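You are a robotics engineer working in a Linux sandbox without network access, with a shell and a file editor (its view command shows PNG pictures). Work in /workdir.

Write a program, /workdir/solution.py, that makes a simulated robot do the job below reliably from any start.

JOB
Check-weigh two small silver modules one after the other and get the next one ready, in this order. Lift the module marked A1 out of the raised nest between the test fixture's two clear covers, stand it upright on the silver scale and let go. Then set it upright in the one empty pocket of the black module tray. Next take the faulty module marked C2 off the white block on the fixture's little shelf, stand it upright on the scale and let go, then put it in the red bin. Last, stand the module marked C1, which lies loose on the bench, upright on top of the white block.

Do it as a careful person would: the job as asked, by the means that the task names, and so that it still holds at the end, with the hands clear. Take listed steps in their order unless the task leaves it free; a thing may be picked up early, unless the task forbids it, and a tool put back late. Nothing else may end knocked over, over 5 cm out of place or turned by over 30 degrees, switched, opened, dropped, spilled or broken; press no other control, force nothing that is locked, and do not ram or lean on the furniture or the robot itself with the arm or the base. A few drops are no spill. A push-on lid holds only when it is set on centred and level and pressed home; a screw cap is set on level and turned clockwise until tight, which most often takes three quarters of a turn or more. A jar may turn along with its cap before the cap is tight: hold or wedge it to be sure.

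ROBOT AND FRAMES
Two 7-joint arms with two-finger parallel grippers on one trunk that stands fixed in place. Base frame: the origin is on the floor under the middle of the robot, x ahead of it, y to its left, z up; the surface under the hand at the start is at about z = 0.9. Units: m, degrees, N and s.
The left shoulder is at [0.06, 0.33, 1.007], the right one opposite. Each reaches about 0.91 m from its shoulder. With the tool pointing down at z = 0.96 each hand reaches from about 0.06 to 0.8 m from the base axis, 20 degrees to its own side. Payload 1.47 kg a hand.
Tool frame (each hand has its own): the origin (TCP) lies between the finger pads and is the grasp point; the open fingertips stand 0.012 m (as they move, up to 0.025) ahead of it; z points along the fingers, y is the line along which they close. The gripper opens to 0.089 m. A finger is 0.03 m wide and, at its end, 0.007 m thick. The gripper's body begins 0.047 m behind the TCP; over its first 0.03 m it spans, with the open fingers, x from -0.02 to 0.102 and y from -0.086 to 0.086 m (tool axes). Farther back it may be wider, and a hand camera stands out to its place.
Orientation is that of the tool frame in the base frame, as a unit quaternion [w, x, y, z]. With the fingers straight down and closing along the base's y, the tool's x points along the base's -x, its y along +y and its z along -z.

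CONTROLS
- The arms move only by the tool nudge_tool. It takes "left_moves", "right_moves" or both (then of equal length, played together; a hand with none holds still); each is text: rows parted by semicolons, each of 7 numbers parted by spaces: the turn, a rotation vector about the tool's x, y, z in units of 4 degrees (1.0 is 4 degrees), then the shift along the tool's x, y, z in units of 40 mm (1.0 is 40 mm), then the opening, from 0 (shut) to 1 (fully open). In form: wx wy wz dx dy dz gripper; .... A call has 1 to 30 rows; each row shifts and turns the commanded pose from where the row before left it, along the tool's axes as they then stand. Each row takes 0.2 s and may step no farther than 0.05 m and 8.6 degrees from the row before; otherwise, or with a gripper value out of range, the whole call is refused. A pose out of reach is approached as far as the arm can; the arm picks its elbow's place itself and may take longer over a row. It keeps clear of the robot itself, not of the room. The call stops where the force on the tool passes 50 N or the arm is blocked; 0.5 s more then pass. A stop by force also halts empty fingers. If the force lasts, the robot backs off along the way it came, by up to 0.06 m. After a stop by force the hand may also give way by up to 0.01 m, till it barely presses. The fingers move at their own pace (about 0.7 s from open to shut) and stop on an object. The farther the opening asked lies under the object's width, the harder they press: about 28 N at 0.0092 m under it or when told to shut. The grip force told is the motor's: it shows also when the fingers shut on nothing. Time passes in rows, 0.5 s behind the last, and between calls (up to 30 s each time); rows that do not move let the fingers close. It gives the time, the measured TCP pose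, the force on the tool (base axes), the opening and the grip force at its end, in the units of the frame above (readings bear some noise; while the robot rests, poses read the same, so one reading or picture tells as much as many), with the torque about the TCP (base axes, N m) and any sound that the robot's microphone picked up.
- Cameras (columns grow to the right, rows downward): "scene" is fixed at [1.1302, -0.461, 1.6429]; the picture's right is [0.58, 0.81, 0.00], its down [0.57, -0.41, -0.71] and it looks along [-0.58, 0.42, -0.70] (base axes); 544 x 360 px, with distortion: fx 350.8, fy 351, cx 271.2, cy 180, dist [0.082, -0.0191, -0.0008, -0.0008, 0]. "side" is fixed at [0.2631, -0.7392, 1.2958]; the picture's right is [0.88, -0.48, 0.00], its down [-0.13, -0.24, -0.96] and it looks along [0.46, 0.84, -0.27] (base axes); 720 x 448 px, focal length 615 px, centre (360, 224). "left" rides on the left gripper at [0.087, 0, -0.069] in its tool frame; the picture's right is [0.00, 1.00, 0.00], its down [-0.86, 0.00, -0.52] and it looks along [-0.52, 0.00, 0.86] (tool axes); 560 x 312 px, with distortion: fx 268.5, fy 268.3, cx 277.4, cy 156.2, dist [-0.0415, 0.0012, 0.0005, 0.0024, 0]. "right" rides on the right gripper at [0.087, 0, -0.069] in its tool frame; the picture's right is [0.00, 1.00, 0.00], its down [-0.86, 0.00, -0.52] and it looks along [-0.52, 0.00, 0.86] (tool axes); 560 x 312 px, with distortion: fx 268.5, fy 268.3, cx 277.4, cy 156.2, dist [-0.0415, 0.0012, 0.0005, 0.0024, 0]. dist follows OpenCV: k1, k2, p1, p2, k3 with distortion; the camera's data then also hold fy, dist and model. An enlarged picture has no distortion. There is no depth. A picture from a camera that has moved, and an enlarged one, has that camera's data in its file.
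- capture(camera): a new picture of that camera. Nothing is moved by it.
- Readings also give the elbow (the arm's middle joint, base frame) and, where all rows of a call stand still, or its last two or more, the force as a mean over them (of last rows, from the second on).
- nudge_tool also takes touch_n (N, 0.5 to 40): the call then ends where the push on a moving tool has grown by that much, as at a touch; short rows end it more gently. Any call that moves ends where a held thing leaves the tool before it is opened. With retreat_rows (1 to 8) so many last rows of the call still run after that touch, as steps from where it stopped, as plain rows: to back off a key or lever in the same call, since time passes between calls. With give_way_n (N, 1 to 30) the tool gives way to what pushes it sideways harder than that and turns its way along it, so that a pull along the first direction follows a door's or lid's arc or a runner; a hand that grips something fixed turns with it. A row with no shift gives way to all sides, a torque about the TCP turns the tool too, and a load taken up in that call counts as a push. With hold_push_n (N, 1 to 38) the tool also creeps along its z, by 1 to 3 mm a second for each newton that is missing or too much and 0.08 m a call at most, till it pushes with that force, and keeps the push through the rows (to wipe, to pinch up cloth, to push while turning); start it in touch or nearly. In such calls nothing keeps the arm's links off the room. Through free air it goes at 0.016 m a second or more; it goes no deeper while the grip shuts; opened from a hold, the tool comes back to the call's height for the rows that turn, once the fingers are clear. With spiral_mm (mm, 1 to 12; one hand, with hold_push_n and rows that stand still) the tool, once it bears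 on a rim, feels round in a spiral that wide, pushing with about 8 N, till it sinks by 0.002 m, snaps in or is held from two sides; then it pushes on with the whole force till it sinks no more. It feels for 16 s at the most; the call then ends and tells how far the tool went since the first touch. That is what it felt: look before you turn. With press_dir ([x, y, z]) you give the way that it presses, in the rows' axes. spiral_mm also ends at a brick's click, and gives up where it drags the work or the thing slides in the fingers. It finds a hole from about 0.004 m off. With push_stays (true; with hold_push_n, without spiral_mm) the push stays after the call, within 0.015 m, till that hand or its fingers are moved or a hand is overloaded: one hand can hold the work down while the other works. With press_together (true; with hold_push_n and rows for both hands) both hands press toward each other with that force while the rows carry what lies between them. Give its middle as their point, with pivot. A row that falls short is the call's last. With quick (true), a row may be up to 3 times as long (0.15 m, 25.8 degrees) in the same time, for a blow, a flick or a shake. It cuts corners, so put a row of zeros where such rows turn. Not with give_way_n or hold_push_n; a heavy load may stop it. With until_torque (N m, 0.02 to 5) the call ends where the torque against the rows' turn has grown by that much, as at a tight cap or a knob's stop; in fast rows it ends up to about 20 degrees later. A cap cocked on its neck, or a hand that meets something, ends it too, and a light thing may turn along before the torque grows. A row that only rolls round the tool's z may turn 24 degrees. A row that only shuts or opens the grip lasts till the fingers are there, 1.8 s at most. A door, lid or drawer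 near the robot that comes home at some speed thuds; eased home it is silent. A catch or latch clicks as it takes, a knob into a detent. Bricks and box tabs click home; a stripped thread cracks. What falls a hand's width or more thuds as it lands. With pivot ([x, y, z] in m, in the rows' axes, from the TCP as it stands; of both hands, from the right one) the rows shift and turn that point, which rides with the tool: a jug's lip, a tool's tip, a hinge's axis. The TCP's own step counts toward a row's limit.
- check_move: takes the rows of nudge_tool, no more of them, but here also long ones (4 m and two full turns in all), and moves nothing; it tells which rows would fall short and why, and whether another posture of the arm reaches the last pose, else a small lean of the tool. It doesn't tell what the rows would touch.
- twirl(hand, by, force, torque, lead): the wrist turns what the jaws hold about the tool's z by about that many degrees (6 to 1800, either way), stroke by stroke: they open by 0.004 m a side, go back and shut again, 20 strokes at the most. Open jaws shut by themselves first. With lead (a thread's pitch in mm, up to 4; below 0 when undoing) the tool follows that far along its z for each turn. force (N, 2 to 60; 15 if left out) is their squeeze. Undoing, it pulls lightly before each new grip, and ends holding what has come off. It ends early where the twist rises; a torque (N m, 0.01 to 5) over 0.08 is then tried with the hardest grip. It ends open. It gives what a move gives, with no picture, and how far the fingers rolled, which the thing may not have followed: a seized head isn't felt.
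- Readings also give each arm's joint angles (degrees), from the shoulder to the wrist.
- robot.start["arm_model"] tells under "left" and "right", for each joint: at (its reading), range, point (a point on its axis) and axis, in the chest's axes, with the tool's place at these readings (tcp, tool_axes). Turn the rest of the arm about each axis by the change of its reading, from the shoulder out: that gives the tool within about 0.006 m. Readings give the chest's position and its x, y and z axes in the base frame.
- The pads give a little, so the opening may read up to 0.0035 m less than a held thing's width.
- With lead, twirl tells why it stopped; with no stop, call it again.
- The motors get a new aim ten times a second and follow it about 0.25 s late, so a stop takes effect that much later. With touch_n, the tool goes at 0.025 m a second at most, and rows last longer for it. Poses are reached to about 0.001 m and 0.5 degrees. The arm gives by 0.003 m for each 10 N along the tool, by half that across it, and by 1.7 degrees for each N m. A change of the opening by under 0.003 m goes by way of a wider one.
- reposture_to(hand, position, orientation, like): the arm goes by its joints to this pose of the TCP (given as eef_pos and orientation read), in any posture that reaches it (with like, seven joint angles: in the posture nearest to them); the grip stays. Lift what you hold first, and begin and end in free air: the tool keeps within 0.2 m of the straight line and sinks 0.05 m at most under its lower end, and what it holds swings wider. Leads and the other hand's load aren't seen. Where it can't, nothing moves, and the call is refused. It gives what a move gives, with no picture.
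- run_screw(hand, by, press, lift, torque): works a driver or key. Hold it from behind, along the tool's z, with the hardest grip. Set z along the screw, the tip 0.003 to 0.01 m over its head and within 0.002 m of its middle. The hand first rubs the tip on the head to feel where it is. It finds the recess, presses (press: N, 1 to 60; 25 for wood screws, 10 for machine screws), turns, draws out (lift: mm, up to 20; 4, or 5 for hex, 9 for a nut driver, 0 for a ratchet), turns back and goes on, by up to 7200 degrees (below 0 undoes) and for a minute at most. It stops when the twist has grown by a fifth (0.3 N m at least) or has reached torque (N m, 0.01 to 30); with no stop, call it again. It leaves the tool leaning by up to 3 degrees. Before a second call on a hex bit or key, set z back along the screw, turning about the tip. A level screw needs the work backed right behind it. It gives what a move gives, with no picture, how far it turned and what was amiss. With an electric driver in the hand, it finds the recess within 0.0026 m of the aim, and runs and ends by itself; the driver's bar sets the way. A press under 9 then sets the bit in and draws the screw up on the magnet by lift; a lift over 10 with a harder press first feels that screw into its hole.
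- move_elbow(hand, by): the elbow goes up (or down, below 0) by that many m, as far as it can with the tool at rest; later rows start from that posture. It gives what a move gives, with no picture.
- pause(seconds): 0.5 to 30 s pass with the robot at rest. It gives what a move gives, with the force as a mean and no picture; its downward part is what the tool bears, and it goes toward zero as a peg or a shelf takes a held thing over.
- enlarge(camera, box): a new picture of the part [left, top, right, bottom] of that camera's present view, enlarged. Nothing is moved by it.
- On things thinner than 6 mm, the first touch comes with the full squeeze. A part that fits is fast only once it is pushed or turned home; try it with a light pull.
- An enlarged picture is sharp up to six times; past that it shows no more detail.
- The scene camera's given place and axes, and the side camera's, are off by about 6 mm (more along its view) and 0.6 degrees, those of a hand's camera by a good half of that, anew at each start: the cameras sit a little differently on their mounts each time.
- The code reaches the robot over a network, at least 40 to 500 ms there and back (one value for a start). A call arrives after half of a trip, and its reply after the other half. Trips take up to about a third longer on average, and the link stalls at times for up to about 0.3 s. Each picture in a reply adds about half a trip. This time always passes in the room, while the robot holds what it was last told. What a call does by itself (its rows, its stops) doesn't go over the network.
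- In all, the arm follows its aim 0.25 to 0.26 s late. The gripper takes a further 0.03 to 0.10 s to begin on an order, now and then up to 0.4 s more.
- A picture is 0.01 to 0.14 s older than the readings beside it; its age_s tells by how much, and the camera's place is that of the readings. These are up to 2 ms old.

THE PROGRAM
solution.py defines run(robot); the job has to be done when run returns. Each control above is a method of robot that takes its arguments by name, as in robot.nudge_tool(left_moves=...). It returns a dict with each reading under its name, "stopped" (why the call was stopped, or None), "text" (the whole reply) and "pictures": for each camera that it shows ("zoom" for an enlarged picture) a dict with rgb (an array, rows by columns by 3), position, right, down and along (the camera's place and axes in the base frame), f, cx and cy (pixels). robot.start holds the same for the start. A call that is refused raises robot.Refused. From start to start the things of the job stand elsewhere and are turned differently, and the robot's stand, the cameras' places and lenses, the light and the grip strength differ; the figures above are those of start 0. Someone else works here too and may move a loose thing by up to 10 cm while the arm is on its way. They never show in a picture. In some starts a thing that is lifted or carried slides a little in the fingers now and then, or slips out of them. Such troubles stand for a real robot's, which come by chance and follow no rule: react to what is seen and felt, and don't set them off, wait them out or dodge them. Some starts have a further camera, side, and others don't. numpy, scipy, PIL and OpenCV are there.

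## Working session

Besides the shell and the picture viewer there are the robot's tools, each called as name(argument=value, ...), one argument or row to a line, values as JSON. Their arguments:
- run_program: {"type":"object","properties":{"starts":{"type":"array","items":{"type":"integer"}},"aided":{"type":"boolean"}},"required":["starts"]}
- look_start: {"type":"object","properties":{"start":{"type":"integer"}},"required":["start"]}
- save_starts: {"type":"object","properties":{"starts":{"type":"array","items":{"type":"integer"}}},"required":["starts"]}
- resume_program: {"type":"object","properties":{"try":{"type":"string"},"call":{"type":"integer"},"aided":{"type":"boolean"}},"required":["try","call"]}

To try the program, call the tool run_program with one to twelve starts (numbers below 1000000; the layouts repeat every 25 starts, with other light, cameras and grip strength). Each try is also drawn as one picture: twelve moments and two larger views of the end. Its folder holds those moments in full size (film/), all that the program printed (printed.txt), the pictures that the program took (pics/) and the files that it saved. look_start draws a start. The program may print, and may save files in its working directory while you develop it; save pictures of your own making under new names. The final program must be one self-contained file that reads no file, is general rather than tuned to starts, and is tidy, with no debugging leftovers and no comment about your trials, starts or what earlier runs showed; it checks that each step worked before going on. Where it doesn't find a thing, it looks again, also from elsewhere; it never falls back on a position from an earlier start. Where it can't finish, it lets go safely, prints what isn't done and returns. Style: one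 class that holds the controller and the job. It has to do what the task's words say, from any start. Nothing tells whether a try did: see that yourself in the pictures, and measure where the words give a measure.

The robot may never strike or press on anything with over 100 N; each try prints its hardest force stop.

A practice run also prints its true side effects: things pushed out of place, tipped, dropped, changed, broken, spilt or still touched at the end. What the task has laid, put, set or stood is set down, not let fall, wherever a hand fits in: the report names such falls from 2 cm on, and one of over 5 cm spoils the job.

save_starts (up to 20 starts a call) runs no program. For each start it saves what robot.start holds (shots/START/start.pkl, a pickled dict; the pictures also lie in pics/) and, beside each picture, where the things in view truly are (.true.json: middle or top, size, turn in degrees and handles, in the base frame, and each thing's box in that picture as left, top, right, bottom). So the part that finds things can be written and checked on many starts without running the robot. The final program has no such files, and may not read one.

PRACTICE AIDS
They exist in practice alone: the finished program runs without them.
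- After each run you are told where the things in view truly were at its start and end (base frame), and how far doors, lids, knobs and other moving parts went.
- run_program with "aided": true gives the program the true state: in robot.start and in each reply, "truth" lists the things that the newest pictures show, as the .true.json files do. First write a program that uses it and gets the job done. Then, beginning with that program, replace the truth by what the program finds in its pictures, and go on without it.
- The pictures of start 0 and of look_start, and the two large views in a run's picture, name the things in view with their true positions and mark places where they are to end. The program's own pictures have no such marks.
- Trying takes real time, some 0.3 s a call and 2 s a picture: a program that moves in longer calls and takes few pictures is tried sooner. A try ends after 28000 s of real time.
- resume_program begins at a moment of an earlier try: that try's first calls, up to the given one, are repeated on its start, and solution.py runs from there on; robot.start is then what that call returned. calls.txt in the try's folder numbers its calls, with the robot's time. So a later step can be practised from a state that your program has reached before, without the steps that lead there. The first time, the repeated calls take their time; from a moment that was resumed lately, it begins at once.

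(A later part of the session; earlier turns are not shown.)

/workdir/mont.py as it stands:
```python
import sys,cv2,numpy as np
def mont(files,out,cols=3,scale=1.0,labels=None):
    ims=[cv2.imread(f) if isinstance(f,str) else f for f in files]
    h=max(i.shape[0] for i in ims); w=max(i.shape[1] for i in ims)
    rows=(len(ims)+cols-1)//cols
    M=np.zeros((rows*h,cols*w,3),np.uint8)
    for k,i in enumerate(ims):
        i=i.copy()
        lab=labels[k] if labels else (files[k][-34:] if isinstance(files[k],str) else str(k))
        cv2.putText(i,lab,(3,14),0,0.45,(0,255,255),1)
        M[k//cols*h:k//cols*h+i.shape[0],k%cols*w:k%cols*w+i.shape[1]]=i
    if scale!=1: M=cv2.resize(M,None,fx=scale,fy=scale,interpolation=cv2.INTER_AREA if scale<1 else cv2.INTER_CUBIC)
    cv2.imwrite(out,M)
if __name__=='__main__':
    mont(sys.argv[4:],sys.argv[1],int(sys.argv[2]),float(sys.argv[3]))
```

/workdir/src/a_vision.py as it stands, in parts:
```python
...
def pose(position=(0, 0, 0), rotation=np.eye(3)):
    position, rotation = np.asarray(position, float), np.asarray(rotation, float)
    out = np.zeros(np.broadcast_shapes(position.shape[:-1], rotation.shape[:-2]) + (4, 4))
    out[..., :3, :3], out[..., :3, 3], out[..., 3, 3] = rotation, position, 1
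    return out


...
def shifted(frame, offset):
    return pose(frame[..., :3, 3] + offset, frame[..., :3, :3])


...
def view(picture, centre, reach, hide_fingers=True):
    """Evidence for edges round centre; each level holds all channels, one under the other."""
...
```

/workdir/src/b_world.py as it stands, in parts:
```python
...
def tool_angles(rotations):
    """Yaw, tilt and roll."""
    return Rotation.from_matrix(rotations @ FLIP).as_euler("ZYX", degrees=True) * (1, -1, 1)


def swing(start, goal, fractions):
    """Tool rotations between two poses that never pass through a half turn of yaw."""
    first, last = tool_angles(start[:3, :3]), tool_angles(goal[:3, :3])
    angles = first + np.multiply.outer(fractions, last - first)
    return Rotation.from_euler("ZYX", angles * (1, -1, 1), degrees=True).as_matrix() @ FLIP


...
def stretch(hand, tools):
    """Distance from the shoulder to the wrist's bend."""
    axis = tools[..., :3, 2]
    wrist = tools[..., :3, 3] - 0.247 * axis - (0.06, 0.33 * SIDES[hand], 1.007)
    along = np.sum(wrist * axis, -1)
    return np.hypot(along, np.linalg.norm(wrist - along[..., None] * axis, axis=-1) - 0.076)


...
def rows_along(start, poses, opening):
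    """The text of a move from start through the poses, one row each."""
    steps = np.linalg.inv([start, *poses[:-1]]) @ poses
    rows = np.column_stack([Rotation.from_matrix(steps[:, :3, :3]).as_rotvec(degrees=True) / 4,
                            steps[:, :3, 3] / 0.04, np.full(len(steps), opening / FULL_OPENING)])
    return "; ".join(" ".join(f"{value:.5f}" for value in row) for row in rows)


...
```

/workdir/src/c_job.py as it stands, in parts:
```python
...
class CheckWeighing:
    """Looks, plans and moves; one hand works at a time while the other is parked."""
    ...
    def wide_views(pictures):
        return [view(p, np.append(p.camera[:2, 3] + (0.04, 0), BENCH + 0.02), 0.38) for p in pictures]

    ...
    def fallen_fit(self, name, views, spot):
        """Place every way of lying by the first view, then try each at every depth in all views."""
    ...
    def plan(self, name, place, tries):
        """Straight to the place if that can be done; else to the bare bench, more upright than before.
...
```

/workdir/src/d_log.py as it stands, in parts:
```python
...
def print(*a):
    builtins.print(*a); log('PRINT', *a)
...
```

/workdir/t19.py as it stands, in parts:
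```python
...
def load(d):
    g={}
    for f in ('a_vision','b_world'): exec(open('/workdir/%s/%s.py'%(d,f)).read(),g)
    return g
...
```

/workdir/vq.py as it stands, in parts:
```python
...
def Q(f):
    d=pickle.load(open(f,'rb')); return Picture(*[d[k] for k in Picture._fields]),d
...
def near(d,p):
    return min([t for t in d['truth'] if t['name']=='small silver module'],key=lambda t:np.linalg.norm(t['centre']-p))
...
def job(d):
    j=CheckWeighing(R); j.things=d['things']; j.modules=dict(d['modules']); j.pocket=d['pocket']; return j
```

```bash
cd /workdir && cat src/g_lay.py src/d_log.py lg.sh vq.py t21.py
```

```text
class Lay(Dev):
    """lays C1 in chosen rests, then lets the real code put it on the scale / block"""
    def run(s):
        try:
            s.set_up()
            rng = np.random.default_rng(int(abs(s.reply['left_eef_pos'][0] * 1e4) + s.robot.start['left_eef_pos'][2] * 1e4))
            A, B, D, Cn = turn(X, 90), turn(X, -90), turn(X, 180), turn(Y, -90)
            chains = [[A], [B], [B, D], [A, D, Cn]]
            for k in (rng.integers(2), 2 + rng.integers(2)):
                for rest in chains[k]:
                    s.locate('C1')
                    yaws = rng.uniform(0, 360) + np.arange(0, 360, 60)
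                    goals = np.array([pose(p, turn(Z, y) @ rest) for p in s.free_spots('C1') for y in yaws])
                    pl = sorted(s.plans('C1', goals, rng.uniform(0, 60, len(goals)), [0, -10, 10, -20, 20], False), key=lambda e: e[0])
                    p = next(p for c, p in pl if s.can_follow(p.hand, [s.modules['C1'] @ p.grip, p.goal @ p.grip]))
                    s.transfer('C1', 'scale', p)
                log('DROPPED chain', k, 't', s.reply['clock'])
                s.deliver('C1', 'scale')
        except Exception:
            log(traceback.format_exc()); builtins.print(traceback.format_exc()[-300:])
        s.withdraw(); log('END t', s.reply['clock'], 'pictures', s.n)
def run(robot):
    Lay(robot).run()


# ================= development wrapper (not part of the final program)
import pickle, time, traceback, builtins, sys
np.set_printoptions(precision=3, suppress=True, linewidth=200)
_LOG = open('log.txt', 'w')
def log(*a):
    builtins.print(*a, file=_LOG); _LOG.flush()
def print(*a):
    builtins.print(*a); log('PRINT', *a)
_fit = fit
_NAMES = {id(t.model): n for n, t in THINGS.items()}; _NAMES[id(MODULE)] = 'module'
def fit(model, views, seeds, tolerance, freedom, count=12):
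    t = time.time(); f = _fit(model, views, seeds, tolerance, freedom, count)
    fr = sys._getframe(1); who = fr.f_code.co_name + '<' + fr.f_back.f_code.co_name
    if fr.f_code.co_name not in ('agreed_fit', '<genexpr>'): log('  fit', who, _NAMES.get(id(model), 'finger'), '%.3f' % f.score, f.pose[:3, 3].round(4), 'yaw %.0f lean %.0f' % (heading(f.pose), lean(f.pose)), 'v%d n%d %.1fs' % (len(views), len(seeds), time.time() - t))
    return f
_agreed = agreed_fit
def agreed_fit(model, views, frame):
    f = _agreed(model, views, frame); log('  fit fallen %.3f' % f.score, f.pose[:3, 3].round(4), 'yaw %.0f lean %.0f' % (heading(f.pose), lean(f.pose)), 'v%d' % len(views)); return f
class Dev(CheckWeighing):
    n = 0; was = {}
    def note(s, o):
        tr = o.get('truth')
        if not tr: return
        s.truth = tr
        for t in tr:
            if t['name'] in ('red reject bin','bench scale','black module tray','white setting block','small white cube','white spacer','small flanged bush') and 'centre' in t and 'size' in t:
                c = np.array(t['centre']); k = t['name']
                if k in s.was and np.linalg.norm(c - s.was[k]) > 0.003: log('TRUE MOVED', k, s.was[k], '->', c, t.get('yaw'))
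                s.was[k] = c
    def true_near(s, p):
        ms = [t for t in getattr(s, 'truth', []) if t['name'] == 'small silver module']
        if not ms: return ''
        t = min(ms, key=lambda t: np.linalg.norm(np.array(t['centre']) - p))
        return 'true %s yaw %.0f tilt %.0f err %s' % (t['centre'], t['yaw'] - 90, t['tilt'], ((p - np.array(t['centre'])) * 1000).round(1))
    def keep(s, o, hand, key):
        s.note(o); p = s.read_picture(hand, o['pictures'][key]); s.n += 1
        fr = sys._getframe(2); tag = fr.f_code.co_name + '_' + fr.f_back.f_code.co_name
        pickle.dump(dict(p._asdict(), truth=o.get('truth'), hand=hand, things=s.things, modules=s.modules, pocket=s.pocket), open('q%03d_%s_%s.pkl' % (s.n, key[0], tag), 'wb'))
        log('  pic', s.n, key, tag)
        return p
    def capture(s, hand): return s.keep(s.robot.capture(camera=hand), hand, hand)
    def enlarge(s, hand, picture, point):
        size = np.array(picture.rgb.shape[1::-1])
        half = size / 2 * min(1, 0.2 * picture.lens[0] / np.linalg.norm(point - picture.camera[:3, 3]) / size[1])
        middle = np.clip(project(picture, point), half, size - half)
        box = [int(value) for value in (*(middle - half), *(middle + half))]
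        return s.keep(s.robot.enlarge(camera=hand, box=box), hand, 'zoom')
    def move(s, hand, poses, step=0.04, touch=None):
        r = super().move(hand, poses, step, touch); st = s.reply['stopped']
        if not r or 'sound' in s.reply['text'] or 'thud' in s.reply['text']:
            log('  MOVE' if not (st and 'as much as was asked' in st) else '  touch', sys._getframe(1).f_code.co_name, hand, 'err', ((s.tool(hand)[:3, 3] - poses[-1][:3, 3]) * 1000).round(1), 'at', s.tool(hand)[:3, 3], '' if st and 'as much as was asked' in st else (st, np.round(s.reply[hand + '_joint angles']).astype(int), [l for l in s.reply['text'].split('\n') if 'sound' in l or 'thud' in l]), 'F', s.reply[hand + '_contact_force'], 't', s.reply['clock'])
        return r
    def cen(s, m): return placed(m, [(0, 0, .0138)])[0]
    def locate(s, name):
        super().locate(name); m = s.modules[name]
        log('LOCATED', name, s.cen(m), 'yaw %.0f lean %.0f' % (heading(m), lean(m)), s.true_near(s.cen(m)), 't', s.reply['clock'])
    def plan(s, name, place, tries):
        t = time.time(); p = super().plan(name, place, tries); m = s.modules[name]
        log('PLAN', name, place, p.hand, 'final' if p.final else 'ASIDE', 'w', p.width[0], 'tool', tool_angles((m @ p.grip)[:3, :3]).round(), '->', tool_angles((p.goal @ p.grip)[:3, :3]).round(), 'goal', p.goal[:3, 3], 'lean %.0f' % lean(p.goal), 'tips', (placed(p.grip, [(-.015, 0, .0248), (.015, 0, .0248)]) * 1000).round(1).tolist(), '%.1fs' % (time.time() - t))
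        return p
    def pick(s, name, plan):
        r = super().pick(name, plan); log('PICK', r, 'op', s.reply[plan.hand + '_opening'], s.true_near(s.cen(s.modules[name])), np.round(s.reply[plan.hand + '_joint angles']).astype(int)); return r
    def grip_seen(s, picture, grip):
        g = super().grip_seen(picture, grip); a, b = picture.tool @ np.linalg.inv(grip), picture.tool @ np.linalg.inv(g)
        log('INHAND shift', ((s.cen(b) - s.cen(a)) * 1000).round(1), 'turn %.0f' % turn_between(a, b), 'lean %.0f' % lean(b), s.true_near(s.cen(b))); return g
    def run(s):
        try: super().run()
        except Exception: log(traceback.format_exc()); builtins.print(traceback.format_exc()[-600:])
        log('END t', s.reply['clock'], 'pictures', s.n)
def run(robot):
    Dev(robot).run()
#!/bin/bash
# usage: lg.sh pattern dirs...
p=$1; shift
for d in "$@"; do echo "== $d"; grep -E "$p" $d/log.txt | sed 's/yaw -\?0 lean 0//; s/  */ /g' | cut -c1-${W:-210}; done
import pickle,glob,time,sys
for f in ('a_vision','b_world','c_job'): exec(open('/workdir/src/%s.py'%f).read())
np.set_printoptions(precision=3,suppress=True,linewidth=200)
from mont import mont
src=open('/workdir/vt.py').read(); exec(src[src.index('def draw'):src.index('e21=')])
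def Q(f):
    d=pickle.load(open(f,'rb')); return Picture(*[d[k] for k in Picture._fields]),d
def tpose(t): return pose(np.array(t['centre'])-[0,0,.0138],turn(Z,t['yaw']-90))
def near(d,p):
    return min([t for t in d['truth'] if t['name']=='small silver module'],key=lambda t:np.linalg.norm(t['centre']-p))
class R: start={}
def job(d):
    j=CheckWeighing(R); j.things=d['things']; j.modules=dict(d['modules']); j.pocket=d['pocket']; return j
from vq import *
rng=np.random.default_rng(int(sys.argv[1]))
ALL={'up':np.eye(3),'sideA':turn(X,82),'sideB':turn(X,-82),'conn':turn(Y,-90),'rear':turn(Y,90),'slope':turn(Y,122),'down':turn(X,180)}
def rest(xy,R,z0=BENCH):
    M=pose((*xy,0),R); M[2,3]=z0-placed(M,HULL)[:,2].min(); return M
for run in sys.argv[2:]:
  fs=[Q(glob.glob(run+'/q%03d_*'%n)[0])[0] for n in (1,2,3,4)]
  P,d=Q(sorted(glob.glob(run+'/q*follow_pick.pkl'))[4]); j=job(d); j.first_survey=fs; j.overview=j.wide_views(fs); j.working='right'; j.can_follow=lambda h,t:True
  for kind in ('sideA','sideB','conn','rear','slope','down'):
    j.modules.pop('C2',None); H=j.heights()
    while True:
        xy=j.things['fixture'][:2,3]+rng.uniform((-0.45,-0.12),(-0.15,0.45)); z=height_at(H,np.array([*xy,0]))
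        if height_at(widened(H,0.03),np.array([*xy,0]))<z+0.002 and z<0.92: break
    j.modules['C2']=rest(xy,turn(Z,rng.uniform(0,360))@ALL[kind],z); out=[]
    for tries in range(8):
        M=j.modules['C2']
        try: p=j.plan('C2','scale',tries)
        except RuntimeError: out.append('STUCK'); break
        cr=max(crowding(widened(j.heights(['C2']),MAP_CELL),np.array([M@p.grip,p.goal@p.grip]),p.width[1]+RELEASE_GAP))
        k=max(ALL,key=lambda k:ALL[k][2]@p.goal[2,:3] if k!='slope' else -1); j.working=p.hand
        out.append('%s%.0f %.0f>%.0f%s %s'%(p.hand[0],p.width[0]*1000,tool_angles((M@p.grip)[:3,:3])[1],tool_angles((p.goal@p.grip)[:3,:3])[1],' !%.0f'%(cr*1000) if cr>0.0015 else '','DONE' if p.final else k))
        if p.final: break
        a,b=p.goal[:3,:3]@ALL[k][2],Z; ax=np.cross(a,b); n=np.linalg.norm(ax)
        j.modules['C2']=rest(p.goal[:2,3],turn(ax/(n+1e-9),np.degrees(np.arcsin(min(n,1))))@p.goal[:3,:3])
    print(run[9:],kind,xy.round(2),' | '.join(out),flush=True)
```

```bash
cd /workdir && cat src/a_vision.py
```

```text
"""Check-weigh modules A1 and C2, put them away, and stand C1 on the white block.

Things are found by fitting edge models to the hand cameras' pictures. Poses are
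4 x 4 matrices in the base frame; models are given in mm, all else in m and degrees.
"""
from collections import namedtuple
from contextlib import suppress
from functools import cache

import cv2
import numpy as np
from scipy.spatial.transform import Rotation

MM = 0.001
X, Y, Z = np.eye(3)
BENCH = 0.9

Picture = namedtuple("Picture", "rgb camera lens distortion tool opening")
View = namedtuple("View", "eye height corner pixel usable levels")
Shape = namedtuple("Shape", "points tangents faces kinds weights centre radius")
Fit = namedtuple("Fit", "pose score")


# ---------------------------------------------------------------- poses

def pose(position=(0, 0, 0), rotation=np.eye(3)):
    position, rotation = np.asarray(position, float), np.asarray(rotation, float)
    out = np.zeros(np.broadcast_shapes(position.shape[:-1], rotation.shape[:-2]) + (4, 4))
    out[..., :3, :3], out[..., :3, 3], out[..., 3, 3] = rotation, position, 1
    return out


def turn(axis, degrees):
    vectors = np.multiply.outer(np.radians(degrees), axis)
    return Rotation.from_rotvec(vectors).as_matrix()


def placed(frames, points):
    """The points of one or many frames, in the base frame."""
    return np.asarray(points) @ np.swapaxes(frames[..., :3, :3], -1, -2) + frames[..., None, :3, 3]


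def shifted(frame, offset):
    return pose(frame[..., :3, 3] + offset, frame[..., :3, :3])


def lean(frame):
    """Degrees between the frame's z axis and the vertical."""
    return np.degrees(np.arccos(np.clip(frame[..., 2, 2], -1, 1)))


def heading(frame):
    return np.degrees(np.arctan2(frame[..., 1, 0], frame[..., 0, 0]))


def apart(first, second):
    return np.linalg.norm(first[..., :3, 3] - second[..., :3, 3], axis=-1)


def grid(*axes):
    return np.stack(np.meshgrid(*axes, indexing="ij"), -1).reshape(-1, len(axes))


def around(reach, step):
    count = int(np.ceil(reach / step))
    return np.arange(-count, count + 1) * step


def corners(x0, x1, y0, y1, z):
    return np.array([(x0, y0, z), (x1, y0, z), (x1, y1, z), (x0, y1, z)], float)


# ---------------------------------------------------------------- edge models

BINS = 16
EDGE, LIGHT, DARK = "edge", "light inside", "dark inside"
PLAIN, RED = BINS + BINS // 2, BINS + BINS // 2 + 1
SIGNED, UNSIGNED = -1, -2


def line(start, end, faces, step, kind=EDGE, weight=1.0):
    """Samples of an edge that shows when one of its two faces does; inside is to its left."""
    start, end = np.array(start, float), np.array(end, float)
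    length = np.linalg.norm(end - start)
    count = max(1, round(length / step))
    tangent = (end - start) / length * (-1 if kind == DARK else 1)
    rest = [*tangent, *faces[0], *faces[-1], UNSIGNED if kind == EDGE else SIGNED, weight * length / count]
    return [[*(start + (end - start) * (i + 0.5) / count), *rest] for i in range(count)]


def outline(ring, step, kind=EDGE, weight=1.0):
    """Samples of the border of a flat mark, its corners counter-clockwise as seen."""
    ring = np.array(ring, float)
    normal = np.cross(ring[1] - ring[0], ring[2] - ring[1])
    normal /= np.linalg.norm(normal)
    return [sample for start, end in zip(ring, np.roll(ring, -1, 0))
            for sample in line(start, end, [normal], step, kind, weight)]


def prism(profile, half_width, step, kind=EDGE, weight=1.0):
    """Samples of the edges of a solid with this clockwise (x, z) profile."""
    ring = np.insert(np.array(profile, float), 1, 0, axis=1)
    ends = np.roll(ring, -1, 0)
    normals = np.cross(ends - ring, Y)
    normals /= np.linalg.norm(normals, axis=1, keepdims=True)
    side, samples = half_width * Y, []
    for i, (start, end) in enumerate(zip(ring, ends)):
        samples += line(start - side, start + side, [normals[i - 1], normals[i]], step, kind, weight)
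        for sign in (-1, 1):
            samples += line(start + sign * side, end + sign * side, [normals[i], sign * Y], step, kind, weight)
    return samples


def area(points, normal, channel, weight):
    """Samples of a surface that is plain or red."""
    tangent = np.cross(normal, X + 2 * Y + 3 * Z)
    return [[*point, *tangent / np.linalg.norm(tangent), *normal, *normal, channel, weight] for point in points]


def shape(samples):
    table = np.array(samples, np.float32)
    points = table[:, :3] * MM
    centre = (points.min(0) + points.max(0)) / 2
    radius = np.sqrt(np.mean(np.sum((points - centre) ** 2, axis=1)))
    return Shape(points, table[:, 3:6], (table[:, 6:9], table[:, 9:12]),
                 table[:, 12].astype(int), table[:, 13], centre, radius)


def module_shape():
    """Origin under the middle of the foot, x from the connector to the rear."""
    step = 5
    samples = prism([(-19.5, 0), (-19.5, 13), (-15, 13), (-15, 23), (13.6, 23), (20, 13), (20, 0)], 12.6, step)
    samples += outline(corners(-14.4, -6.3, -5.5, 5.5, 23.1), step, LIGHT, 2.5)
    samples += outline(corners(-20, -15, -8.4, 8.4, 21.5), step, DARK, 1.5)
    samples += outline([(-20, 8.4, 14.5), (-20, -8.4, 14.5), (-20, -8.4, 21.5), (-20, 8.4, 21.5)], step, DARK, 0.5)
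    samples += outline([(-19.6, 5.5, 3), (-19.6, -5.5, 3), (-19.6, -5.5, 11), (-19.6, 5.5, 11)], step, LIGHT, 1.5)
    samples += outline([(20, 3 * np.cos(a), 9.3 + 3 * np.sin(a)) for a in np.arange(6) * np.pi / 3], step, EDGE, 1.5)
    for side in (-1, 1):
        label = [(x, side * 12.6, z) for x, z in ((-16.8, 7.3), (-16.8, 18.6), (3.3, 18.6), (3.3, 7.3))]
        rib = [(x, side * 9.7, z) for x, z in ((-11.4, 23), (-11.4, 27), (12.5, 27), (12.5, 23))]
        screw = [(11.5 + 4.6 * np.sin(a), side * 13.4, 15.8 + 4.6 * np.cos(a)) for a in np.arange(8) * np.pi / 4]
        samples += outline(label[::side], step, LIGHT, 1.5)
        samples += outline(rib[::side], step, EDGE, 0.5)
        samples += outline(corners(-11.4, 12.5, *sorted((side * 6.1, side * 9.7)), 27), step, EDGE, 0.5)
        samples += outline(screw[::side], step)
        dome = [(x, side * y, 15.8) for x, y in ((7, 13), (9, 15.5), (14, 15.5), (16, 13))]
        for start, end in zip(dome, dome[1:]):
            samples += line(start, end, [Z, -Z], step)
        samples += area(grid([-12, 0, 12], [side * 12.6], [3.5]), side * Y, PLAIN, 4)
    samples += area(grid([-1, 4, 9], [-2, 2], [23.1]), Z, PLAIN, 4)
    samples += area(grid([-14, -5, 5, 14], [-7, 0, 7], [0]), -Z, PLAIN, 4)
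    return shape(samples)


def fixture_shape():
    """Origin on the bench under the nest."""
    marks = [((-247, 114, -238, 257, 3), EDGE, 0.4), ((-67, 30, -155, 153, 48), EDGE, 0.4),
             ((-86.5, -74.5, -60, 45, 57), LIGHT, 1), ((-231, -168, 75, 190, 55), LIGHT, 1),
             ((-35.5, 5, 70, 128, 13), DARK, 1), ((-35.5, 5, -130, -72, 13), DARK, 1),
             ((-42, 12, 63, 136, 13), LIGHT, 1), ((-42, 12, -136, -65, 13), LIGHT, 1),
             ((-61, -50, 76, 120, 43), DARK, 1), ((-61, -50, -119, -78, 43), DARK, 1)]
    return shape([sample for box, kind, weight in marks for sample in outline(corners(*box), 28, kind, weight)])


def block_shape():
    """Origin in the middle of its top."""
    return shape(prism([(-25, -18.5), (-25, 0), (25, 0), (25, -18.5)], 39.5, 10)
                 + area(grid([-18, 18], [-33, 33], [0]), Z, PLAIN, 10))


def scale_shape():
    """Origin on the bench under its middle, the display toward -x."""
    rim = [(-109, -70), (-95, -84), (95, -84), (109, -70), (109, 70), (95, 84), (-95, 84), (-109, 70)]
    button = [(-85.5 + 8.5 * np.cos(a), -55 + 8.5 * np.sin(a), 18) for a in np.arange(6) * np.pi / 3]
    return shape(outline([(x, y, 16) for x, y in rim], 15) + outline(corners(-97, -73.5, -30, 30, 18), 10, EDGE, 1.5)
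                 + outline(button, 10, DARK, 1.5))


def tray_shape():
    samples = outline(corners(-62, 62, -113.5, 113.5, 8), 12, DARK)
    samples += line((0, -105, 11), (0, 105, 11), [Z], 15, EDGE, 0.4)
    for y in (-55, 0, 55):
        samples += line((-55, y, 11), (55, y, 11), [Z], 15, EDGE, 0.4)
    return shape(samples)


def bin_shape():
    return shape(outline(corners(-55, 55, -75, 75, 55), 12) + area(grid([-45, 0, 45], [-65, -22, 22, 65], [55]), Z, RED, 15))


def bare_shape(reach, height):
    steps = around(reach, reach / 5)
    return shape(area(grid(steps, steps, [height]), Z, PLAIN, 1))


def finger_tip(opening):
    """How far the fingertips stand ahead of the TCP."""
    return np.interp(opening, [0.032, 0.05, 0.07, 0.089], [0.0248, 0.0229, 0.0187, 0.012])


def finger_shape(opening):
    """The dark outline of the open fingers as the hand's camera sees it."""
    runs = [((15, 7.5, -14), (15, 7.5, -1), 1), ((15, 7, 0), (15, 2, 0), 3),
            ((12, 0.2, -0.5), (-11, 0.2, -0.5), 1), ((-15, 0.2, -4), (-15, 0.2, -22), 1)]
    samples = []
    for side in (-1, 1):
        for *ends, weight in runs:
            ends = (ends + np.array([0, opening / 2, finger_tip(opening)]) / MM) * (1, side, 1)
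            samples += line(*ends[::side], [X], 1.5, DARK, weight)
    return shape(samples)


def finger_points(opening, tip):
    """Points on both fingers, in the tool frame."""
    across, through, depth = grid(np.linspace(-0.015, 0.015, 5), [0, 0.5, 1], [0, 0.008, 0.017, 0.03, 0.045, 0.06]).T
    thickness = np.interp(depth, [0.01, 0.017, 0.036, 0.06], [0.0076, 0.013, 0.014, 0.03])
    points = np.column_stack([across, opening / 2 + through * thickness, tip - depth])
    return np.concatenate([points, points * (1, -1, 1)])


# ---------------------------------------------------------------- pictures

def project(picture, points):
    local = (points - picture.camera[:3, 3]) @ picture.camera[:3, :3]
    depth = np.maximum(local[..., 2], 1e-3)
    u, v = local[..., 0] / depth, local[..., 1] / depth
    k1, k2, p1, p2, k3 = picture.distortion
    r2 = np.minimum(u * u + v * v, 2.5)
    scale = 1 + r2 * (k1 + r2 * (k2 + r2 * k3))
    bent = np.stack([u * scale + 2 * p1 * u * v + p2 * (r2 + 2 * u * u),
                     v * scale + 2 * p2 * u * v + p1 * (r2 + 2 * v * v)], -1)
    return (bent * picture.lens[:2] + picture.lens[2:]).astype(np.float32)


def clear_of_fingers(picture):
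    mask = np.ones(picture.rgb.shape[:2], np.uint8)
    for finger in np.split(finger_points(picture.opening, finger_tip(picture.opening)), 2):
        hull = cv2.convexHull(project(picture, placed(picture.tool, finger)))
        cv2.fillConvexPoly(mask, hull.round().astype(np.int32), 0)
    return cv2.erode(mask, np.ones((5, 5), np.uint8))


def plan_image(picture, centre, reach, pixel, hide_fingers=True):
    """The picture laid out on the level plane through centre: Lab colours, and where they hold."""
    steps = around(reach, pixel)
    points = (centre + grid(steps, steps, [0])).reshape(len(steps), len(steps), 3)
    source = project(picture, points)
    rgb = cv2.remap(picture.rgb, source, None, cv2.INTER_CUBIC, borderMode=cv2.BORDER_REPLICATE)
    mask = clear_of_fingers(picture) if hide_fingers else np.ones(picture.rgb.shape[:2], np.uint8)
    usable = cv2.erode(cv2.remap(mask, source, None, cv2.INTER_NEAREST), np.ones((3, 3), np.uint8))
    return cv2.cvtColor(rgb.astype(np.float32) / 255, cv2.COLOR_RGB2Lab), usable.astype(np.float32), points[0, 0]


def edge_channels(colour, usable):
    """Thin edges sorted by direction, with and without their sign, then plainness and redness."""
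    smooth = cv2.GaussianBlur(colour, (0, 0), 0.9) * np.float32([1, 1.6, 1.6])
    along_x, along_y = (cv2.Sobel(smooth, -1, *order, scale=1 / 8) for order in ((0, 1), (1, 0)))
    sizes = np.hypot(along_x, along_y)
    best = sizes.argmax(2)[..., None]
    size, dx, dy = (np.take_along_axis(a, best, 2)[..., 0] for a in (sizes, along_x, along_y))
    rows, columns = np.indices(size.shape, np.float32)
    ridge = usable.copy()
    for sign in (-1, 1):
        step = sign / (size + 1e-6)
        ridge *= size >= cv2.remap(size, columns + step * dy, rows + step * dx, cv2.INTER_LINEAR)
    faint = max(0.6, 2.5 * np.percentile(size[usable > 0], 30)) if usable.any() else 1
    strength = ridge * size ** 2 / (size ** 2 + np.float32(faint) ** 2)
    found, direction = strength > 0.05, np.arctan2(-dx, dy)
    lighter = np.where(along_x[..., 0] * dx + along_y[..., 0] * dy > 0, direction, direction + np.pi)[found]
    for index in range(PLAIN):
        alike = np.cos(lighter - index * 2 * np.pi / BINS)
        channel = np.zeros_like(strength)
        channel[found] = strength[found] * np.exp(9 * ((alike if index < BINS else np.abs(alike)) - 1))
        yield channel
    yield strength
    yield usable * np.clip((colour[..., 1] - 12) / 12, 0, 1)


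def tolerant(channel, index):
    """A channel's response, from -1 to 1 stored in a byte, at each level of tolerance."""
    gain = 3
    while min(channel.shape) > 12:
        near = cv2.GaussianBlur(channel, (0, 0), 0.9)
        if index < PLAIN:
            near = np.tanh(gain * near)
            near -= 0.7 * cv2.GaussianBlur(near, (0, 0), 3)
        elif index == PLAIN:
            near = -np.tanh(gain * near)
        yield np.rint(127 * (1 + np.pad(near, ((1, 1), (0, 0))))).astype(np.uint8)
        channel, gain = cv2.pyrDown(channel), 2 * gain


def view(picture, centre, reach, hide_fingers=True):
    """Evidence for edges round centre; each level holds all channels, one under the other."""
    eye = picture.camera[:3, 3]
    pixel = (eye[2] - centre[2]) / picture.lens[0]
    colour, usable, corner = plan_image(picture, np.asarray(centre, float), reach, pixel, hide_fingers)
    levels = zip(*(list(tolerant(channel, index)) for index, channel in enumerate(edge_channels(colour, usable))))
    return View(eye, centre[2], corner, pixel, usable, [np.concatenate(level) for level in levels])


# ---------------------------------------------------------------- fitting

FREE = np.eye(6)
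LEVEL, SLIDING = FREE[[0, 1, 5]], FREE[:3]


def evidence(model, seen, poses, tolerance):
    """Per pose: the summed response, the weight that could be checked, and the weight that faces the camera."""
    level = int(np.clip(round(np.log2(tolerance / seen.pixel)), 0, len(seen.levels) - 1))
    stack = seen.levels[level]
    rotations = poses[:, :3, :3].astype(np.float32)
    origins = (poses[:, :3, 3] - seen.eye).astype(np.float32)
    rays = (rotations.reshape(-1, 3) @ model.points.T).reshape(len(poses), 3, -1) + origins[..., None]
    tangents = (rotations.reshape(-1, 3) @ model.tangents.T).reshape(rays.shape)
    eyes = -np.einsum("nij,ni->nj", rotations, origins)
    facing = np.maximum(*(eyes @ face.T - np.sum(model.points * face, 1) for face in model.faces))
    slope_x, slope_y = rays[:, 0] / rays[:, 2], rays[:, 1] / rays[:, 2]
    run_x, run_y = tangents[:, 0] - slope_x * tangents[:, 2], tangents[:, 1] - slope_y * tangents[:, 2]
    weights = np.clip(facing / np.linalg.norm(eyes, axis=1, keepdims=True) * 4 - 0.2, 0, 1)
    weights *= model.weights * np.minimum(cv2.magnitude(run_x, run_y), 1)
    bins = np.rint(cv2.phase(run_x, run_y) * np.float32(BINS / 2 / np.pi)).astype(np.int16)
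    bins &= np.select([model.kinds == SIGNED, model.kinds == UNSIGNED], [BINS - 1, BINS // 2 - 1], 0).astype(np.int16)
    bins += np.select([model.kinds == SIGNED, model.kinds == UNSIGNED], [0, BINS], model.kinds).astype(np.int16)
    drop = np.float32((seen.height - seen.eye[2]) / seen.pixel)
    row, column = (slope * drop + np.float32((seen.eye[i] - seen.corner[i]) / seen.pixel)
                   for i, slope in enumerate((slope_x, slope_y)))
    checked = weights * cv2.remap(seen.usable, column, row, cv2.INTER_NEAREST)
    shrink = np.float32(0.5 ** level)
    response = cv2.remap(stack, column * shrink, row * shrink + 1 + bins * np.float32(len(stack) // (RED + 1)),
                         cv2.INTER_LINEAR, borderValue=127)
    return np.einsum("nm,nm->n", checked, response / np.float32(127) - 1), checked.sum(1), weights.sum(1)


def scores(model, views, poses, tolerance):
    out = []
    for start in range(0, len(poses), 500):
        response, checked, facing = np.sum([evidence(model, seen, poses[start:start + 500], tolerance)
                                            for seen in views], axis=0)
        out.append(response / np.sqrt(checked * facing + 1))
    return np.concatenate(out)


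def leaders(model, poses, values, count, spacing):
    """The best poses that differ from each other."""
    order = np.argsort(-values)[:40 * count]
    marks = placed(poses[order], model.centre + model.radius * np.array([X, -X, Y]))
    kept = []
    while len(order) and len(kept) < count:
        kept.append(order[0])
        differs = np.linalg.norm(marks - marks[0], axis=2).max(1) > spacing
        order, marks = order[differs], marks[differs]
    return poses[kept]


def fit(model, views, seeds, tolerance, freedom, count=12):
    """Climb from the best seeds. Each row of freedom is an allowed shift and turn, in base axes."""
    random = np.random.default_rng(0)
    finest = max(0.5 * MM, min(seen.pixel for seen in views))
    poses, values = seeds, scores(model, views, seeds, tolerance)
    while True:
        poses = leaders(model, poses, values, count, tolerance)
        last = tolerance < 1.4 * finest
        for size in (1, 1, 0.7, 0.5, 0.3) + (0.5, 0.3, 0.3, 0.2, 0.1) * int(last):
            steps = random.normal(size=(8 * len(freedom), len(freedom))) @ freedom * size * tolerance
            steps[0] = 0
            rotations = Rotation.from_rotvec(steps[:, 3:] / model.radius).as_matrix() @ poses[:, None, :3, :3]
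            centres = placed(poses, [model.centre]) + steps[:, :3]
            trials = pose(centres - rotations @ model.centre, rotations)
            marks = scores(model, views, trials.reshape(-1, 4, 4), tolerance).reshape(len(poses), -1)
            poses, values = trials[np.arange(len(poses)), marks.argmax(1)], marks.max(1)
        if last:
            return Fit(poses[values.argmax()], float(values.max()))
        tolerance, count = tolerance / 2, max(3, count // 2)
        values = scores(model, views, poses, tolerance)


def disc(reach, step):
    steps = around(reach, step)
    offsets = grid(steps, steps, [0])
    return offsets[np.linalg.norm(offsets, axis=1) <= reach + step / 2]


def scattered(frame, reach, step, turns):
    """Copies of a pose, shifted on the level and turned about the vertical."""
    return pose((frame[:3, 3] + disc(reach, step))[:, None], turn(Z, turns) @ frame[:3, :3]).reshape(-1, 4, 4)


def agreed_fit(model, views, frame):
    """Refine a pose while letting each view shift by the little that its camera may be off."""
    for tolerance in (0.001, 0.0006):
        aligned = []
        for seen in views:
            own = fit(model, [seen], scattered(frame, 0.002, 0.001, [0]), 0.001, FREE[:2], 3).pose
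            offset = frame[:3, 3] - own[:3, 3]
            aligned.append(seen._replace(eye=seen.eye + offset, corner=seen.corner + offset))
        frame, score = fit(model, aligned, frame[None], tolerance, FREE, 3)
    return Fit(frame, score)


def changes(before, after):
    """Where two pictures from one place differ, as (strength, point a little above the bench)."""
    centre, pixel = np.append(after.camera[:2, 3], BENCH + 0.015), 2 * MM
    (old, old_usable, corner), (new, new_usable, _) = (plan_image(p, centre, 0.4, pixel) for p in (before, after))
    usable = old_usable * new_usable > 0
    new[..., 0] *= np.median(old[usable][:, 0] / (new[usable][:, 0] + 1e-3))
    new -= np.median((new - old)[usable], axis=0)
    kernel = np.ones((3, 3), np.uint8)
    excess = np.maximum(np.maximum(new - cv2.dilate(old, kernel), cv2.erode(old, kernel) - new), 0)
    differs = np.clip(np.linalg.norm(excess * np.float32([1, 2, 2]), axis=2) / 12 - 0.3, 0, 1) * usable
    share = cv2.GaussianBlur(differs.astype(np.float32), (0, 0), 5)
    peaks = np.argwhere((share > 0.1) & (share == cv2.dilate(share, np.ones((21, 21), np.uint8))))
    return [(share[row, column], corner + pixel * np.array([row, column, 0])) for row, column in peaks]
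```

```bash
cd /workdir && ls -d runs/018* && for d in runs/018_start33 runs/018_start44; do ls $d | grep -v pkl | head; tail -30 $d/calls.txt | cut -c1-220; tail -22 $d/log.txt | cut -c1-220; done
```

```text
runs/018_start29
runs/018_start33
runs/018_start44
runs/018_start46
calls.txt
film
film.png
log.txt
pics
printed.txt
solution.py
334 663.9 s nudge_tool
335 664.1 s capture
336 664.5 s enlarge
337 667.8 s nudge_tool
338 668.1 s capture
339 668.5 s enlarge
340 671.7 s nudge_tool
341 672.0 s capture
342 672.4 s enlarge
343 692.0 s nudge_tool
344 692.2 s check_move
345 692.5 s check_move
346 692.8 s check_move
347 693.0 s check_move
348 693.3 s check_move
349 693.5 s check_move
350 693.8 s check_move
351 694.1 s check_move
352 694.3 s check_move
353 694.6 s check_move
354 694.9 s check_move
355 695.1 s check_move
356 695.4 s check_move
357 695.6 s check_move
358 695.9 s check_move
359 696.2 s check_move
360 696.4 s check_move
361 696.7 s check_move
362 697.0 s check_move
363 697.2 s check_move
  pic 124 zoom inspect_locate
  pic 125 right look_inspect
  pic 126 zoom inspect_locate
  fit fallen 0.116 [ 0.429 -0.247  0.907] yaw 90 lean 19 v4
  fit fallen 0.335 [ 0.439 -0.25   0.914] yaw 90 lean 90 v4
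  fit fallen 0.335 [ 0.439 -0.25   0.913] yaw 90 lean 89 v4
LOCATED C1 [ 0.426 -0.25   0.914] yaw 90 lean 89 true [0.426, -0.25, 0.915] yaw 0 tilt 90 err [-0.5  0.2 -1.4] t 671.7
Traceback (most recent call last):
  File "solution.py", line 1336, in run
    s.deliver('C1', 'scale')
    ~~~~~~~~~^^^^^^^^^^^^^^^
  File "solution.py", line 706, in deliver
    self.transfer(name, place, self.plan(name, place, tries))
                               ~~~~~~~~~^^^^^^^^^^^^^^^^^^^^
  File "solution.py", line 1305, in plan
    t = time.time(); p = super().plan(name, place, tries); m = s.modules[name]
                         ~~~~~~~~~~~~^^^^^^^^^^^^^^^^^^^^
  File "solution.py", line 1047, in plan
    raise RuntimeError(f"{name} lies where it cannot be gripped")
RuntimeError: C1 lies where it cannot be gripped

END t 692.0 pictures 126
calls.txt
film
film.png
log.txt
pics
printed.txt
solution.py
258 473.0 s nudge_tool
259 473.1 s capture
260 473.2 s enlarge
261 476.4 s nudge_tool
262 476.5 s capture
263 476.6 s enlarge
264 479.7 s nudge_tool
265 479.8 s capture
266 479.9 s enlarge
267 501.0 s nudge_tool
268 501.1 s check_move
269 501.1 s check_move
270 501.2 s check_move
271 501.3 s check_move
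272 501.4 s check_move
273 501.4 s check_move
274 501.5 s check_move
275 501.6 s check_move
276 501.7 s check_move
277 501.7 s check_move
278 501.8 s check_move
279 501.9 s check_move
280 501.9 s check_move
281 502.0 s check_move
282 502.1 s check_move
283 502.2 s check_move
284 502.2 s check_move
285 502.3 s check_move
286 502.4 s check_move
287 502.5 s check_move
  pic 105 zoom inspect_locate
  pic 106 right look_inspect
  pic 107 zoom inspect_locate
  fit fallen 0.139 [ 0.452 -0.234  0.898] yaw -84 lean 17 v4
  fit fallen 0.337 [ 0.462 -0.244  0.913] yaw -88 lean 90 v4
  fit fallen 0.337 [ 0.462 -0.244  0.913] yaw -88 lean 90 v4
LOCATED C1 [ 0.448 -0.244  0.913] yaw -88 lean 90 true [0.448, -0.246, 0.915] yaw 1 tilt 90 err [ 0.1  1.5 -1.6] t 479.7
Traceback (most recent call last):
  File "solution.py", line 1336, in run
    s.deliver('C1', 'scale')
    ~~~~~~~~~^^^^^^^^^^^^^^^
  File "solution.py", line 706, in deliver
    self.transfer(name, place, self.plan(name, place, tries))
                               ~~~~~~~~~^^^^^^^^^^^^^^^^^^^^
  File "solution.py", line 1305, in plan
    t = time.time(); p = super().plan(name, place, tries); m = s.modules[name]
                         ~~~~~~~~~~~~^^^^^^^^^^^^^^^^^^^^
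  File "solution.py", line 1047, in plan
    raise RuntimeError(f"{name} lies where it cannot be gripped")
RuntimeError: C1 lies where it cannot be gripped

END t 501.0 pictures 107
```

```bash
cd /workdir && cat > t30.py <<'E'
from vq import *
run=sys.argv[1]
fs=[Q(glob.glob(run+'/q%03d_*'%n)[0])[0] for n in (1,2,3,4)]
P,d=Q(sorted(glob.glob(run+'/q*.pkl'))[-1]); j=job(d); j.first_survey=fs; j.overview=j.wide_views(fs); j.working='right'
t=near(d,np.array([0.43,-0.25,0.91])); print(t)
v=[];spot=np.array(t['centre'])
for f in sorted(glob.glob(run+'/q*_z_*.pkl'))[-4:]: v.append(view(Q(f)[0],spot,0.065))
j.modules['C1']=M=j.fallen_fit('C1',v,spot); print(M)
out=[]
def cf(h,tools):
    print(h,[ (t[:3,3].round(3),tool_angles(t[:3,:3]).round(), round(float(stretch(h,t)),3)) for t in tools]); out.append((h,[t.round(5).tolist() for t in tools])); return False
j.can_follow=cf
try: j.plan('C1','scale',0)
except RuntimeError as e: print(e)
pickle.dump(out,open('/tmp/cf.pkl','wb'))
E
python t30.py runs/018_start33; W=170 ./lg.sh 'LOCATED|PLAN|DROPPED|MOVE' runs/018_start33 | tail -14
```

```text
{'name': 'small silver module', 'centre': [0.426, -0.25, 0.915], 'size': [0.032, 0.04, 0.028], 'yaw': 90.0, 'tilt': 90, 'foot_top_z': [0.896, 0.933]}
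[[ 0.002 -0.008 -1.     0.439]
 [ 0.994  0.111  0.001 -0.25 ]
 [ 0.111 -0.994  0.009  0.913]
 [ 0.     0.     0.     1.   ]]
left [(array([ 0.418, -0.252,  0.934]), array([-8., 50., 10.]), 0.553), (array([ 0.5  , -0.236,  0.931]), array([ 90., -20.,   0.]), 0.596)]
left [(array([ 0.418, -0.252,  0.934]), array([-9., 55., 11.]), 0.545), (array([ 0.491, -0.24 ,  0.931]), array([135., -15.,   0.]), 0.597)]
left [(array([ 0.412, -0.252,  0.932]), array([-11.,  59.,  13.]), 0.537), (array([ 0.5  , -0.234,  0.932]), array([ 90., -20.,   0.]), 0.596)]
left [(array([ 0.418, -0.252,  0.934]), array([-8., 50., 10.]), 0.553), (array([ 0.491, -0.239,  0.931]), array([135., -20.,  -0.]), 0.576)]
left [(array([ 0.418, -0.252,  0.935]), array([-6., 45.,  9.]), 0.561), (array([ 0.44 , -0.315,  0.932]), array([ 90., -25.,   0.]), 0.604)]
left [(array([ 0.413, -0.252,  0.934]), array([-9., 55., 11.]), 0.544), (array([ 0.44 , -0.313,  0.932]), array([ 90., -25.,   0.]), 0.602)]
left [(array([ 0.418, -0.252,  0.936]), array([-5., 40.,  8.]), 0.57), (array([ 0.44 , -0.315,  0.932]), array([ 90., -30.,   0.]), 0.587)]
left [(array([ 0.418, -0.252,  0.935]), array([-6., 45.,  9.]), 0.561), (array([ 0.5  , -0.235,  0.932]), array([ 90., -25.,   0.]), 0.58)]
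left [(array([ 0.412, -0.252,  0.932]), array([-11.,  59.,  13.]), 0.537), (array([ 0.49 , -0.238,  0.932]), array([135., -20.,   0.]), 0.575)]
left [(array([ 0.413, -0.252,  0.934]), array([-9., 55., 11.]), 0.544), (array([ 0.5  , -0.233,  0.932]), array([ 90., -25.,   0.]), 0.578)]
left [(array([ 0.418, -0.252,  0.936]), array([-5., 40.,  8.]), 0.57), (array([ 0.5  , -0.235,  0.932]), array([ 90., -30.,   0.]), 0.565)]
left [(array([ 0.418, -0.252,  0.935]), array([-6., 45.,  9.]), 0.561), (array([ 0.431, -0.319,  0.932]), array([135., -25.,   0.]), 0.592)]
left [(array([ 0.413, -0.252,  0.934]), array([-9., 55., 11.]), 0.544), (array([ 0.429, -0.317,  0.932]), array([135., -25.,  -0.]), 0.589)]
left [(array([ 0.418, -0.252,  0.936]), array([-5., 40.,  8.]), 0.57), (array([ 0.43 , -0.319,  0.932]), array([135., -30.,   0.]), 0.573)]
left [(array([ 0.418, -0.252,  0.935]), array([-6., 45.,  9.]), 0.561), (array([ 0.491, -0.239,  0.932]), array([135., -25.,   0.]), 0.556)]
left [(array([ 0.413, -0.252,  0.934]), array([-9., 55., 11.]), 0.544), (array([ 0.489, -0.237,  0.932]), array([135., -25.,  -0.]), 0.553)]
left [(array([ 0.418, -0.252,  0.936]), array([-5., 40.,  8.]), 0.57), (array([ 0.49 , -0.239,  0.932]), array([135., -30.,   0.]), 0.536)]
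left [(array([ 0.413, -0.252,  0.935]), array([-8., 50., 10.]), 0.551), (array([ 0.44 , -0.312,  0.932]), array([ 90., -30.,   0.]), 0.585)]
left [(array([ 0.418, -0.252,  0.936]), array([-5., 40.,  8.]), 0.57), (array([ 0.5  , -0.295,  0.932]), array([ 90., -30.,   0.]), 0.608)]
left [(array([ 0.413, -0.252,  0.935]), array([-8., 50., 10.]), 0.551), (array([ 0.5  , -0.232,  0.932]), array([ 90., -30.,   0.]), 0.563)]
C1 lies where it cannot be gripped
LOCATED C1 [ 0.572 -0.229 0.914] yaw -127 lean 0 true [0.572, -0.229, 0.914] yaw -128 tilt 0 err [ 0.4 0.5 -0.2] t 78.7
DROPPED chain 1 t 109.9
LOCATED C1 [ 0.545 -0.382 0.914] yaw -162 lean 90 true [0.545, -0.382, 0.915] yaw -252 tilt 90 err [ 0.5 0.2 -1.1] t 161.8
PLAN C1 scale right final w 0.039 tool [-76. -30. -8.] -> [ 0. 60. 0.] goal [ 0.504 -0.049 0.918] lean 0 tips [[0.0, -7.8, 1.4], [-0.0, 7.2, 27.4]] 16.3s
LOCATED C1 [ 0.505 -0.05 0.932] yaw -89 lean 0 true [0.505, -0.05, 0.932] yaw -90 tilt 0 err [0.1 0.2 0.3] t 225.9
LOCATED C1 [ 0.505 -0.05 0.932] yaw -89 lean 0 true [0.505, -0.05, 0.932] yaw -90 tilt 0 err [0.2 0.3 0.3] t 234.2
LOCATED C1 [ 0.483 -0.298 0.913] yaw -49 lean 89 true [0.484, -0.298, 0.915] yaw 40 tilt 90 err [-0.7 -0.2 -1.5] t 317.5
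LOCATED C1 [ 0.483 -0.298 0.913] yaw -49 lean 89 true [0.484, -0.298, 0.915] yaw 40 tilt 90 err [-0.6 -0.1 -1.8] t 401.2
DROPPED chain 3 t 448.6
LOCATED C1 [ 0.425 -0.252 0.919] yaw -19 lean 90 true [0.425, -0.252, 0.92] yaw 44 tilt 90 err [ 0.2 0.4 -1.5] t 498.4
PLAN C1 scale right ASIDE w 0.027 tool [-46. 60. -1.] -> [ -0. -29. -0.] goal [ 0.44 -0.308 0.916] lean 90 tips [[-15.4, 3.2, 12.5], [10.7, -11.6, 12.5]] 17.2s
LOCATED C1 [ 0.352 -0.258 0.918] yaw 10 lean 90 true [0.352, -0.258, 0.92] yaw 47 tilt 90 err [-0.4 -0.2 -1.8] t 575.6
PLAN C1 scale right ASIDE w 0.027 tool [-44. -30. -0.] -> [-90. 60. -0.] goal [ 0.44 -0.248 0.916] lean 90 tips [[1.8, 12.8, 12.5], [-13.1, -13.3, 12.5]] 16.3s
LOCATED C1 [ 0.426 -0.25 0.914] yaw 90 lean 89 true [0.426, -0.25, 0.915] yaw 0 tilt 90 err [-0.5 0.2 -1.4] t 671.7
```

```bash
cd /workdir && python - <<'E'
import pickle
out=pickle.load(open('/tmp/cf.pkl','rb'))
src=open('src/a_vision.py').read()+open('src/b_world.py').read()+open('src/c_job.py').read()
src+='''
CASES=%r
def run(robot):
    j=CheckWeighing(robot); j.working='left'
    print({k:robot.start[k] for k in ('left_eef_pos','right_eef_pos','left_joint angles','right_joint angles')})
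    print([ (x['range']) for x in robot.start['arm_model']['left']['joints']] if 'arm_model' in robot.start and 'joints' in robot.start['arm_model']['left'] else list(robot.start))
    for hand,tools in CASES:
        path=[j.tool(hand)]
        for tool in map(np.array,tools):
            over, fractions = shifted(tool, 0.04 * Z), np.linspace(0, 1, 9)[1:]
            start = path[-1]
            path += [*pose(start[:3, 3] + np.outer(fractions, over[:3, 3] - start[:3, 3]), swing(start, over, fractions)), tool, over]
        print(robot.check_move(**{hand+'_moves':rows_along(path[0],path[1:],0.05)})['text'][:520])
'''%[out[i] for i in (0,1,6,10,16)]
open('solution.py','w').write(src)
E
```

```text
(no output)
```

resume_program(
  try="018_start33",
  call=343,
  aided=true,
)

```text
start 33: the program ran to its end; ended at 687 s after 5 calls; force stops 0; side effects: spare module tipped; picture: runs/019_start33/film.png
truly, at the start (base frame, m): small silver module middle [0.848, -0.229, 0.96], turned 90.0 degrees; bench scale pan top [0.51, -0.05, 0.918], turned -90.0 degrees; corner tray pocket top [0.632, 0.117, 0.904], turned -90.0 degrees; small silver module middle [0.649, -0.08, 0.987], turned 90.0 degrees; red reject bin top [0.434, 0.204, 0.902], turned -134.0 degrees; small silver module middle [0.572, -0.229, 0.914], turned -38.0 degrees; white setting block middle [0.649, -0.08, 0.964], turned 90.0 degrees; red reject bin middle [0.434, 0.204, 0.927], turned -134.0 degrees; bench scale tare button middle [0.406, -0.105, 0.919], slid to -0.0 (shut 0.0, open 0.002); bench scale middle [0.492, -0.05, 0.909], turned -90.0 degrees; small silver module middle [0.632, 0.173, 0.918], turned -88.0 degrees; small silver module middle [0.632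, 0.228, 0.918], turned -90.0 degrees; small silver module middle [0.632, 0.283, 0.918], turned -92.0 degrees; black module tray middle [0.662, 0.2, 0.906], turned -90.0 degrees; small silver module middle [0.692, 0.118, 0.918], turned -87.0 degrees; small silver module middle [0.692, 0.173, 0.918], turned -89.0 degrees
truly, at the end (base frame, m): small silver module middle [0.848, -0.229, 0.96], turned 90.0 degrees; bench scale pan top [0.51, -0.05, 0.918], turned -90.0 degrees; corner tray pocket top [0.632, 0.117, 0.904], turned -90.0 degrees; small silver module middle [0.649, -0.08, 0.987], turned 90.0 degrees; red reject bin top [0.434, 0.204, 0.902], turned -134.0 degrees; small silver module middle [0.426, -0.251, 0.915], turned 90.0 degrees; white setting block middle [0.649, -0.08, 0.964], turned 90.0 degrees; red reject bin middle [0.434, 0.204, 0.927], turned -134.0 degrees; small silver module middle [0.632, 0.283, 0.918], turned -92.0 degrees; bench scale tare button middle [0.406, -0.105, 0.919], slid to -0.0 (shut 0.0, open 0.002)
truly, parts that move: bench scale tare button slides from 0 (shut) to 2 (open) mm: -0 at the start, -0 to -0 on the way, -0 at the end; insulation test cover turns from 0 (shut) to 100 (open) degrees: -0 at the start, -0 to -0 on the way, -0 at the end; right clamp lever turns from 0 (shut) to 59 (open) degrees: -0 at the start, -0 to -0 on the way, -0 at the end; right clamp bar turns from -3 (shut) to 90 (open) degrees: -1 at the start, -1 to -1 on the way, -1 at the end; programming cover turns from 0 (shut) to 100 (open) degrees: -0 at the start, -0 to -0 on the way, -0 at the end; test probe slides from 0 (shut) to 12 (open) mm: -0 at the start, -0 to -0 on the way, -0 at the end; red emergency stop slides from 0 (shut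) to 8 (open) mm: 0 at the start, 0 to 0 on the way, 0 at the end; white reset key slides from 0 (shut) to 4 (open) mm: -0 at the start, -0 to -0 on the way, -0 at the end
{'left_eef_pos': [0.3607, 0.4198, 1.224], 'right_eef_pos': [0.3623, -0.4232, 1.22], 'left_joint angles': [8.7, -46.6, -15.0, 118.5, -9.3, 82.3, -5.5], 'right_joint angles': [-31.0, -43.8, 3.0, 119.3, 14.0, 82.2, -27.8]}
['stopped', 'text', 'clock', 'left_eef_pos', 'left_orientation', 'left_contact_force', 'left_wrist_torque', 'left_opening', 'left_grip_force', 'left_joint angles', 'left_elbow', 'right_eef_pos', 'right_orientation', 'right_contact_force', 'right_wrist_torque', 'right_opening', 'right_grip_force', 'right_joint angles', 'right_elbow', "right joints allow a turn about the tool's z of", 'chest position', 'chest axes', 'truth', 'pictures', 'arm_model']
left hand would fall short: row 13, 14, 15, 16, 17, 18 (row 13: the arm is stretched; short by 0.009 m and 13.0 degrees; another posture of the arm reaches the last pose)
left hand would fall short: row 12, 13, 14, 15, 16, 17, 18, 19, 20 (row 12: the arm is stretched; short by 0.005 m and 8.0 degrees; another posture of the arm reaches the last pose)
left hand would fall short: row 12, 13, 14, 15, 16, 17, 18, 19 (row 12: the arm is stretched; short by 0.006 m and 7.0 degrees; another posture of the arm reaches the last pose)
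left hand would fall short: row 12, 13, 14, 15, 16, 17 (row 12: the arm is stretched; short by 0.003 m and 3.0 degrees; another posture of the arm reaches the last pose)
left hand would fall short: row 12, 13, 14, 15, 16, 17 (row 12: the arm is stretched; short by 0.007 m and 12.0 degrees; another posture of the arm reaches the last pose)
```

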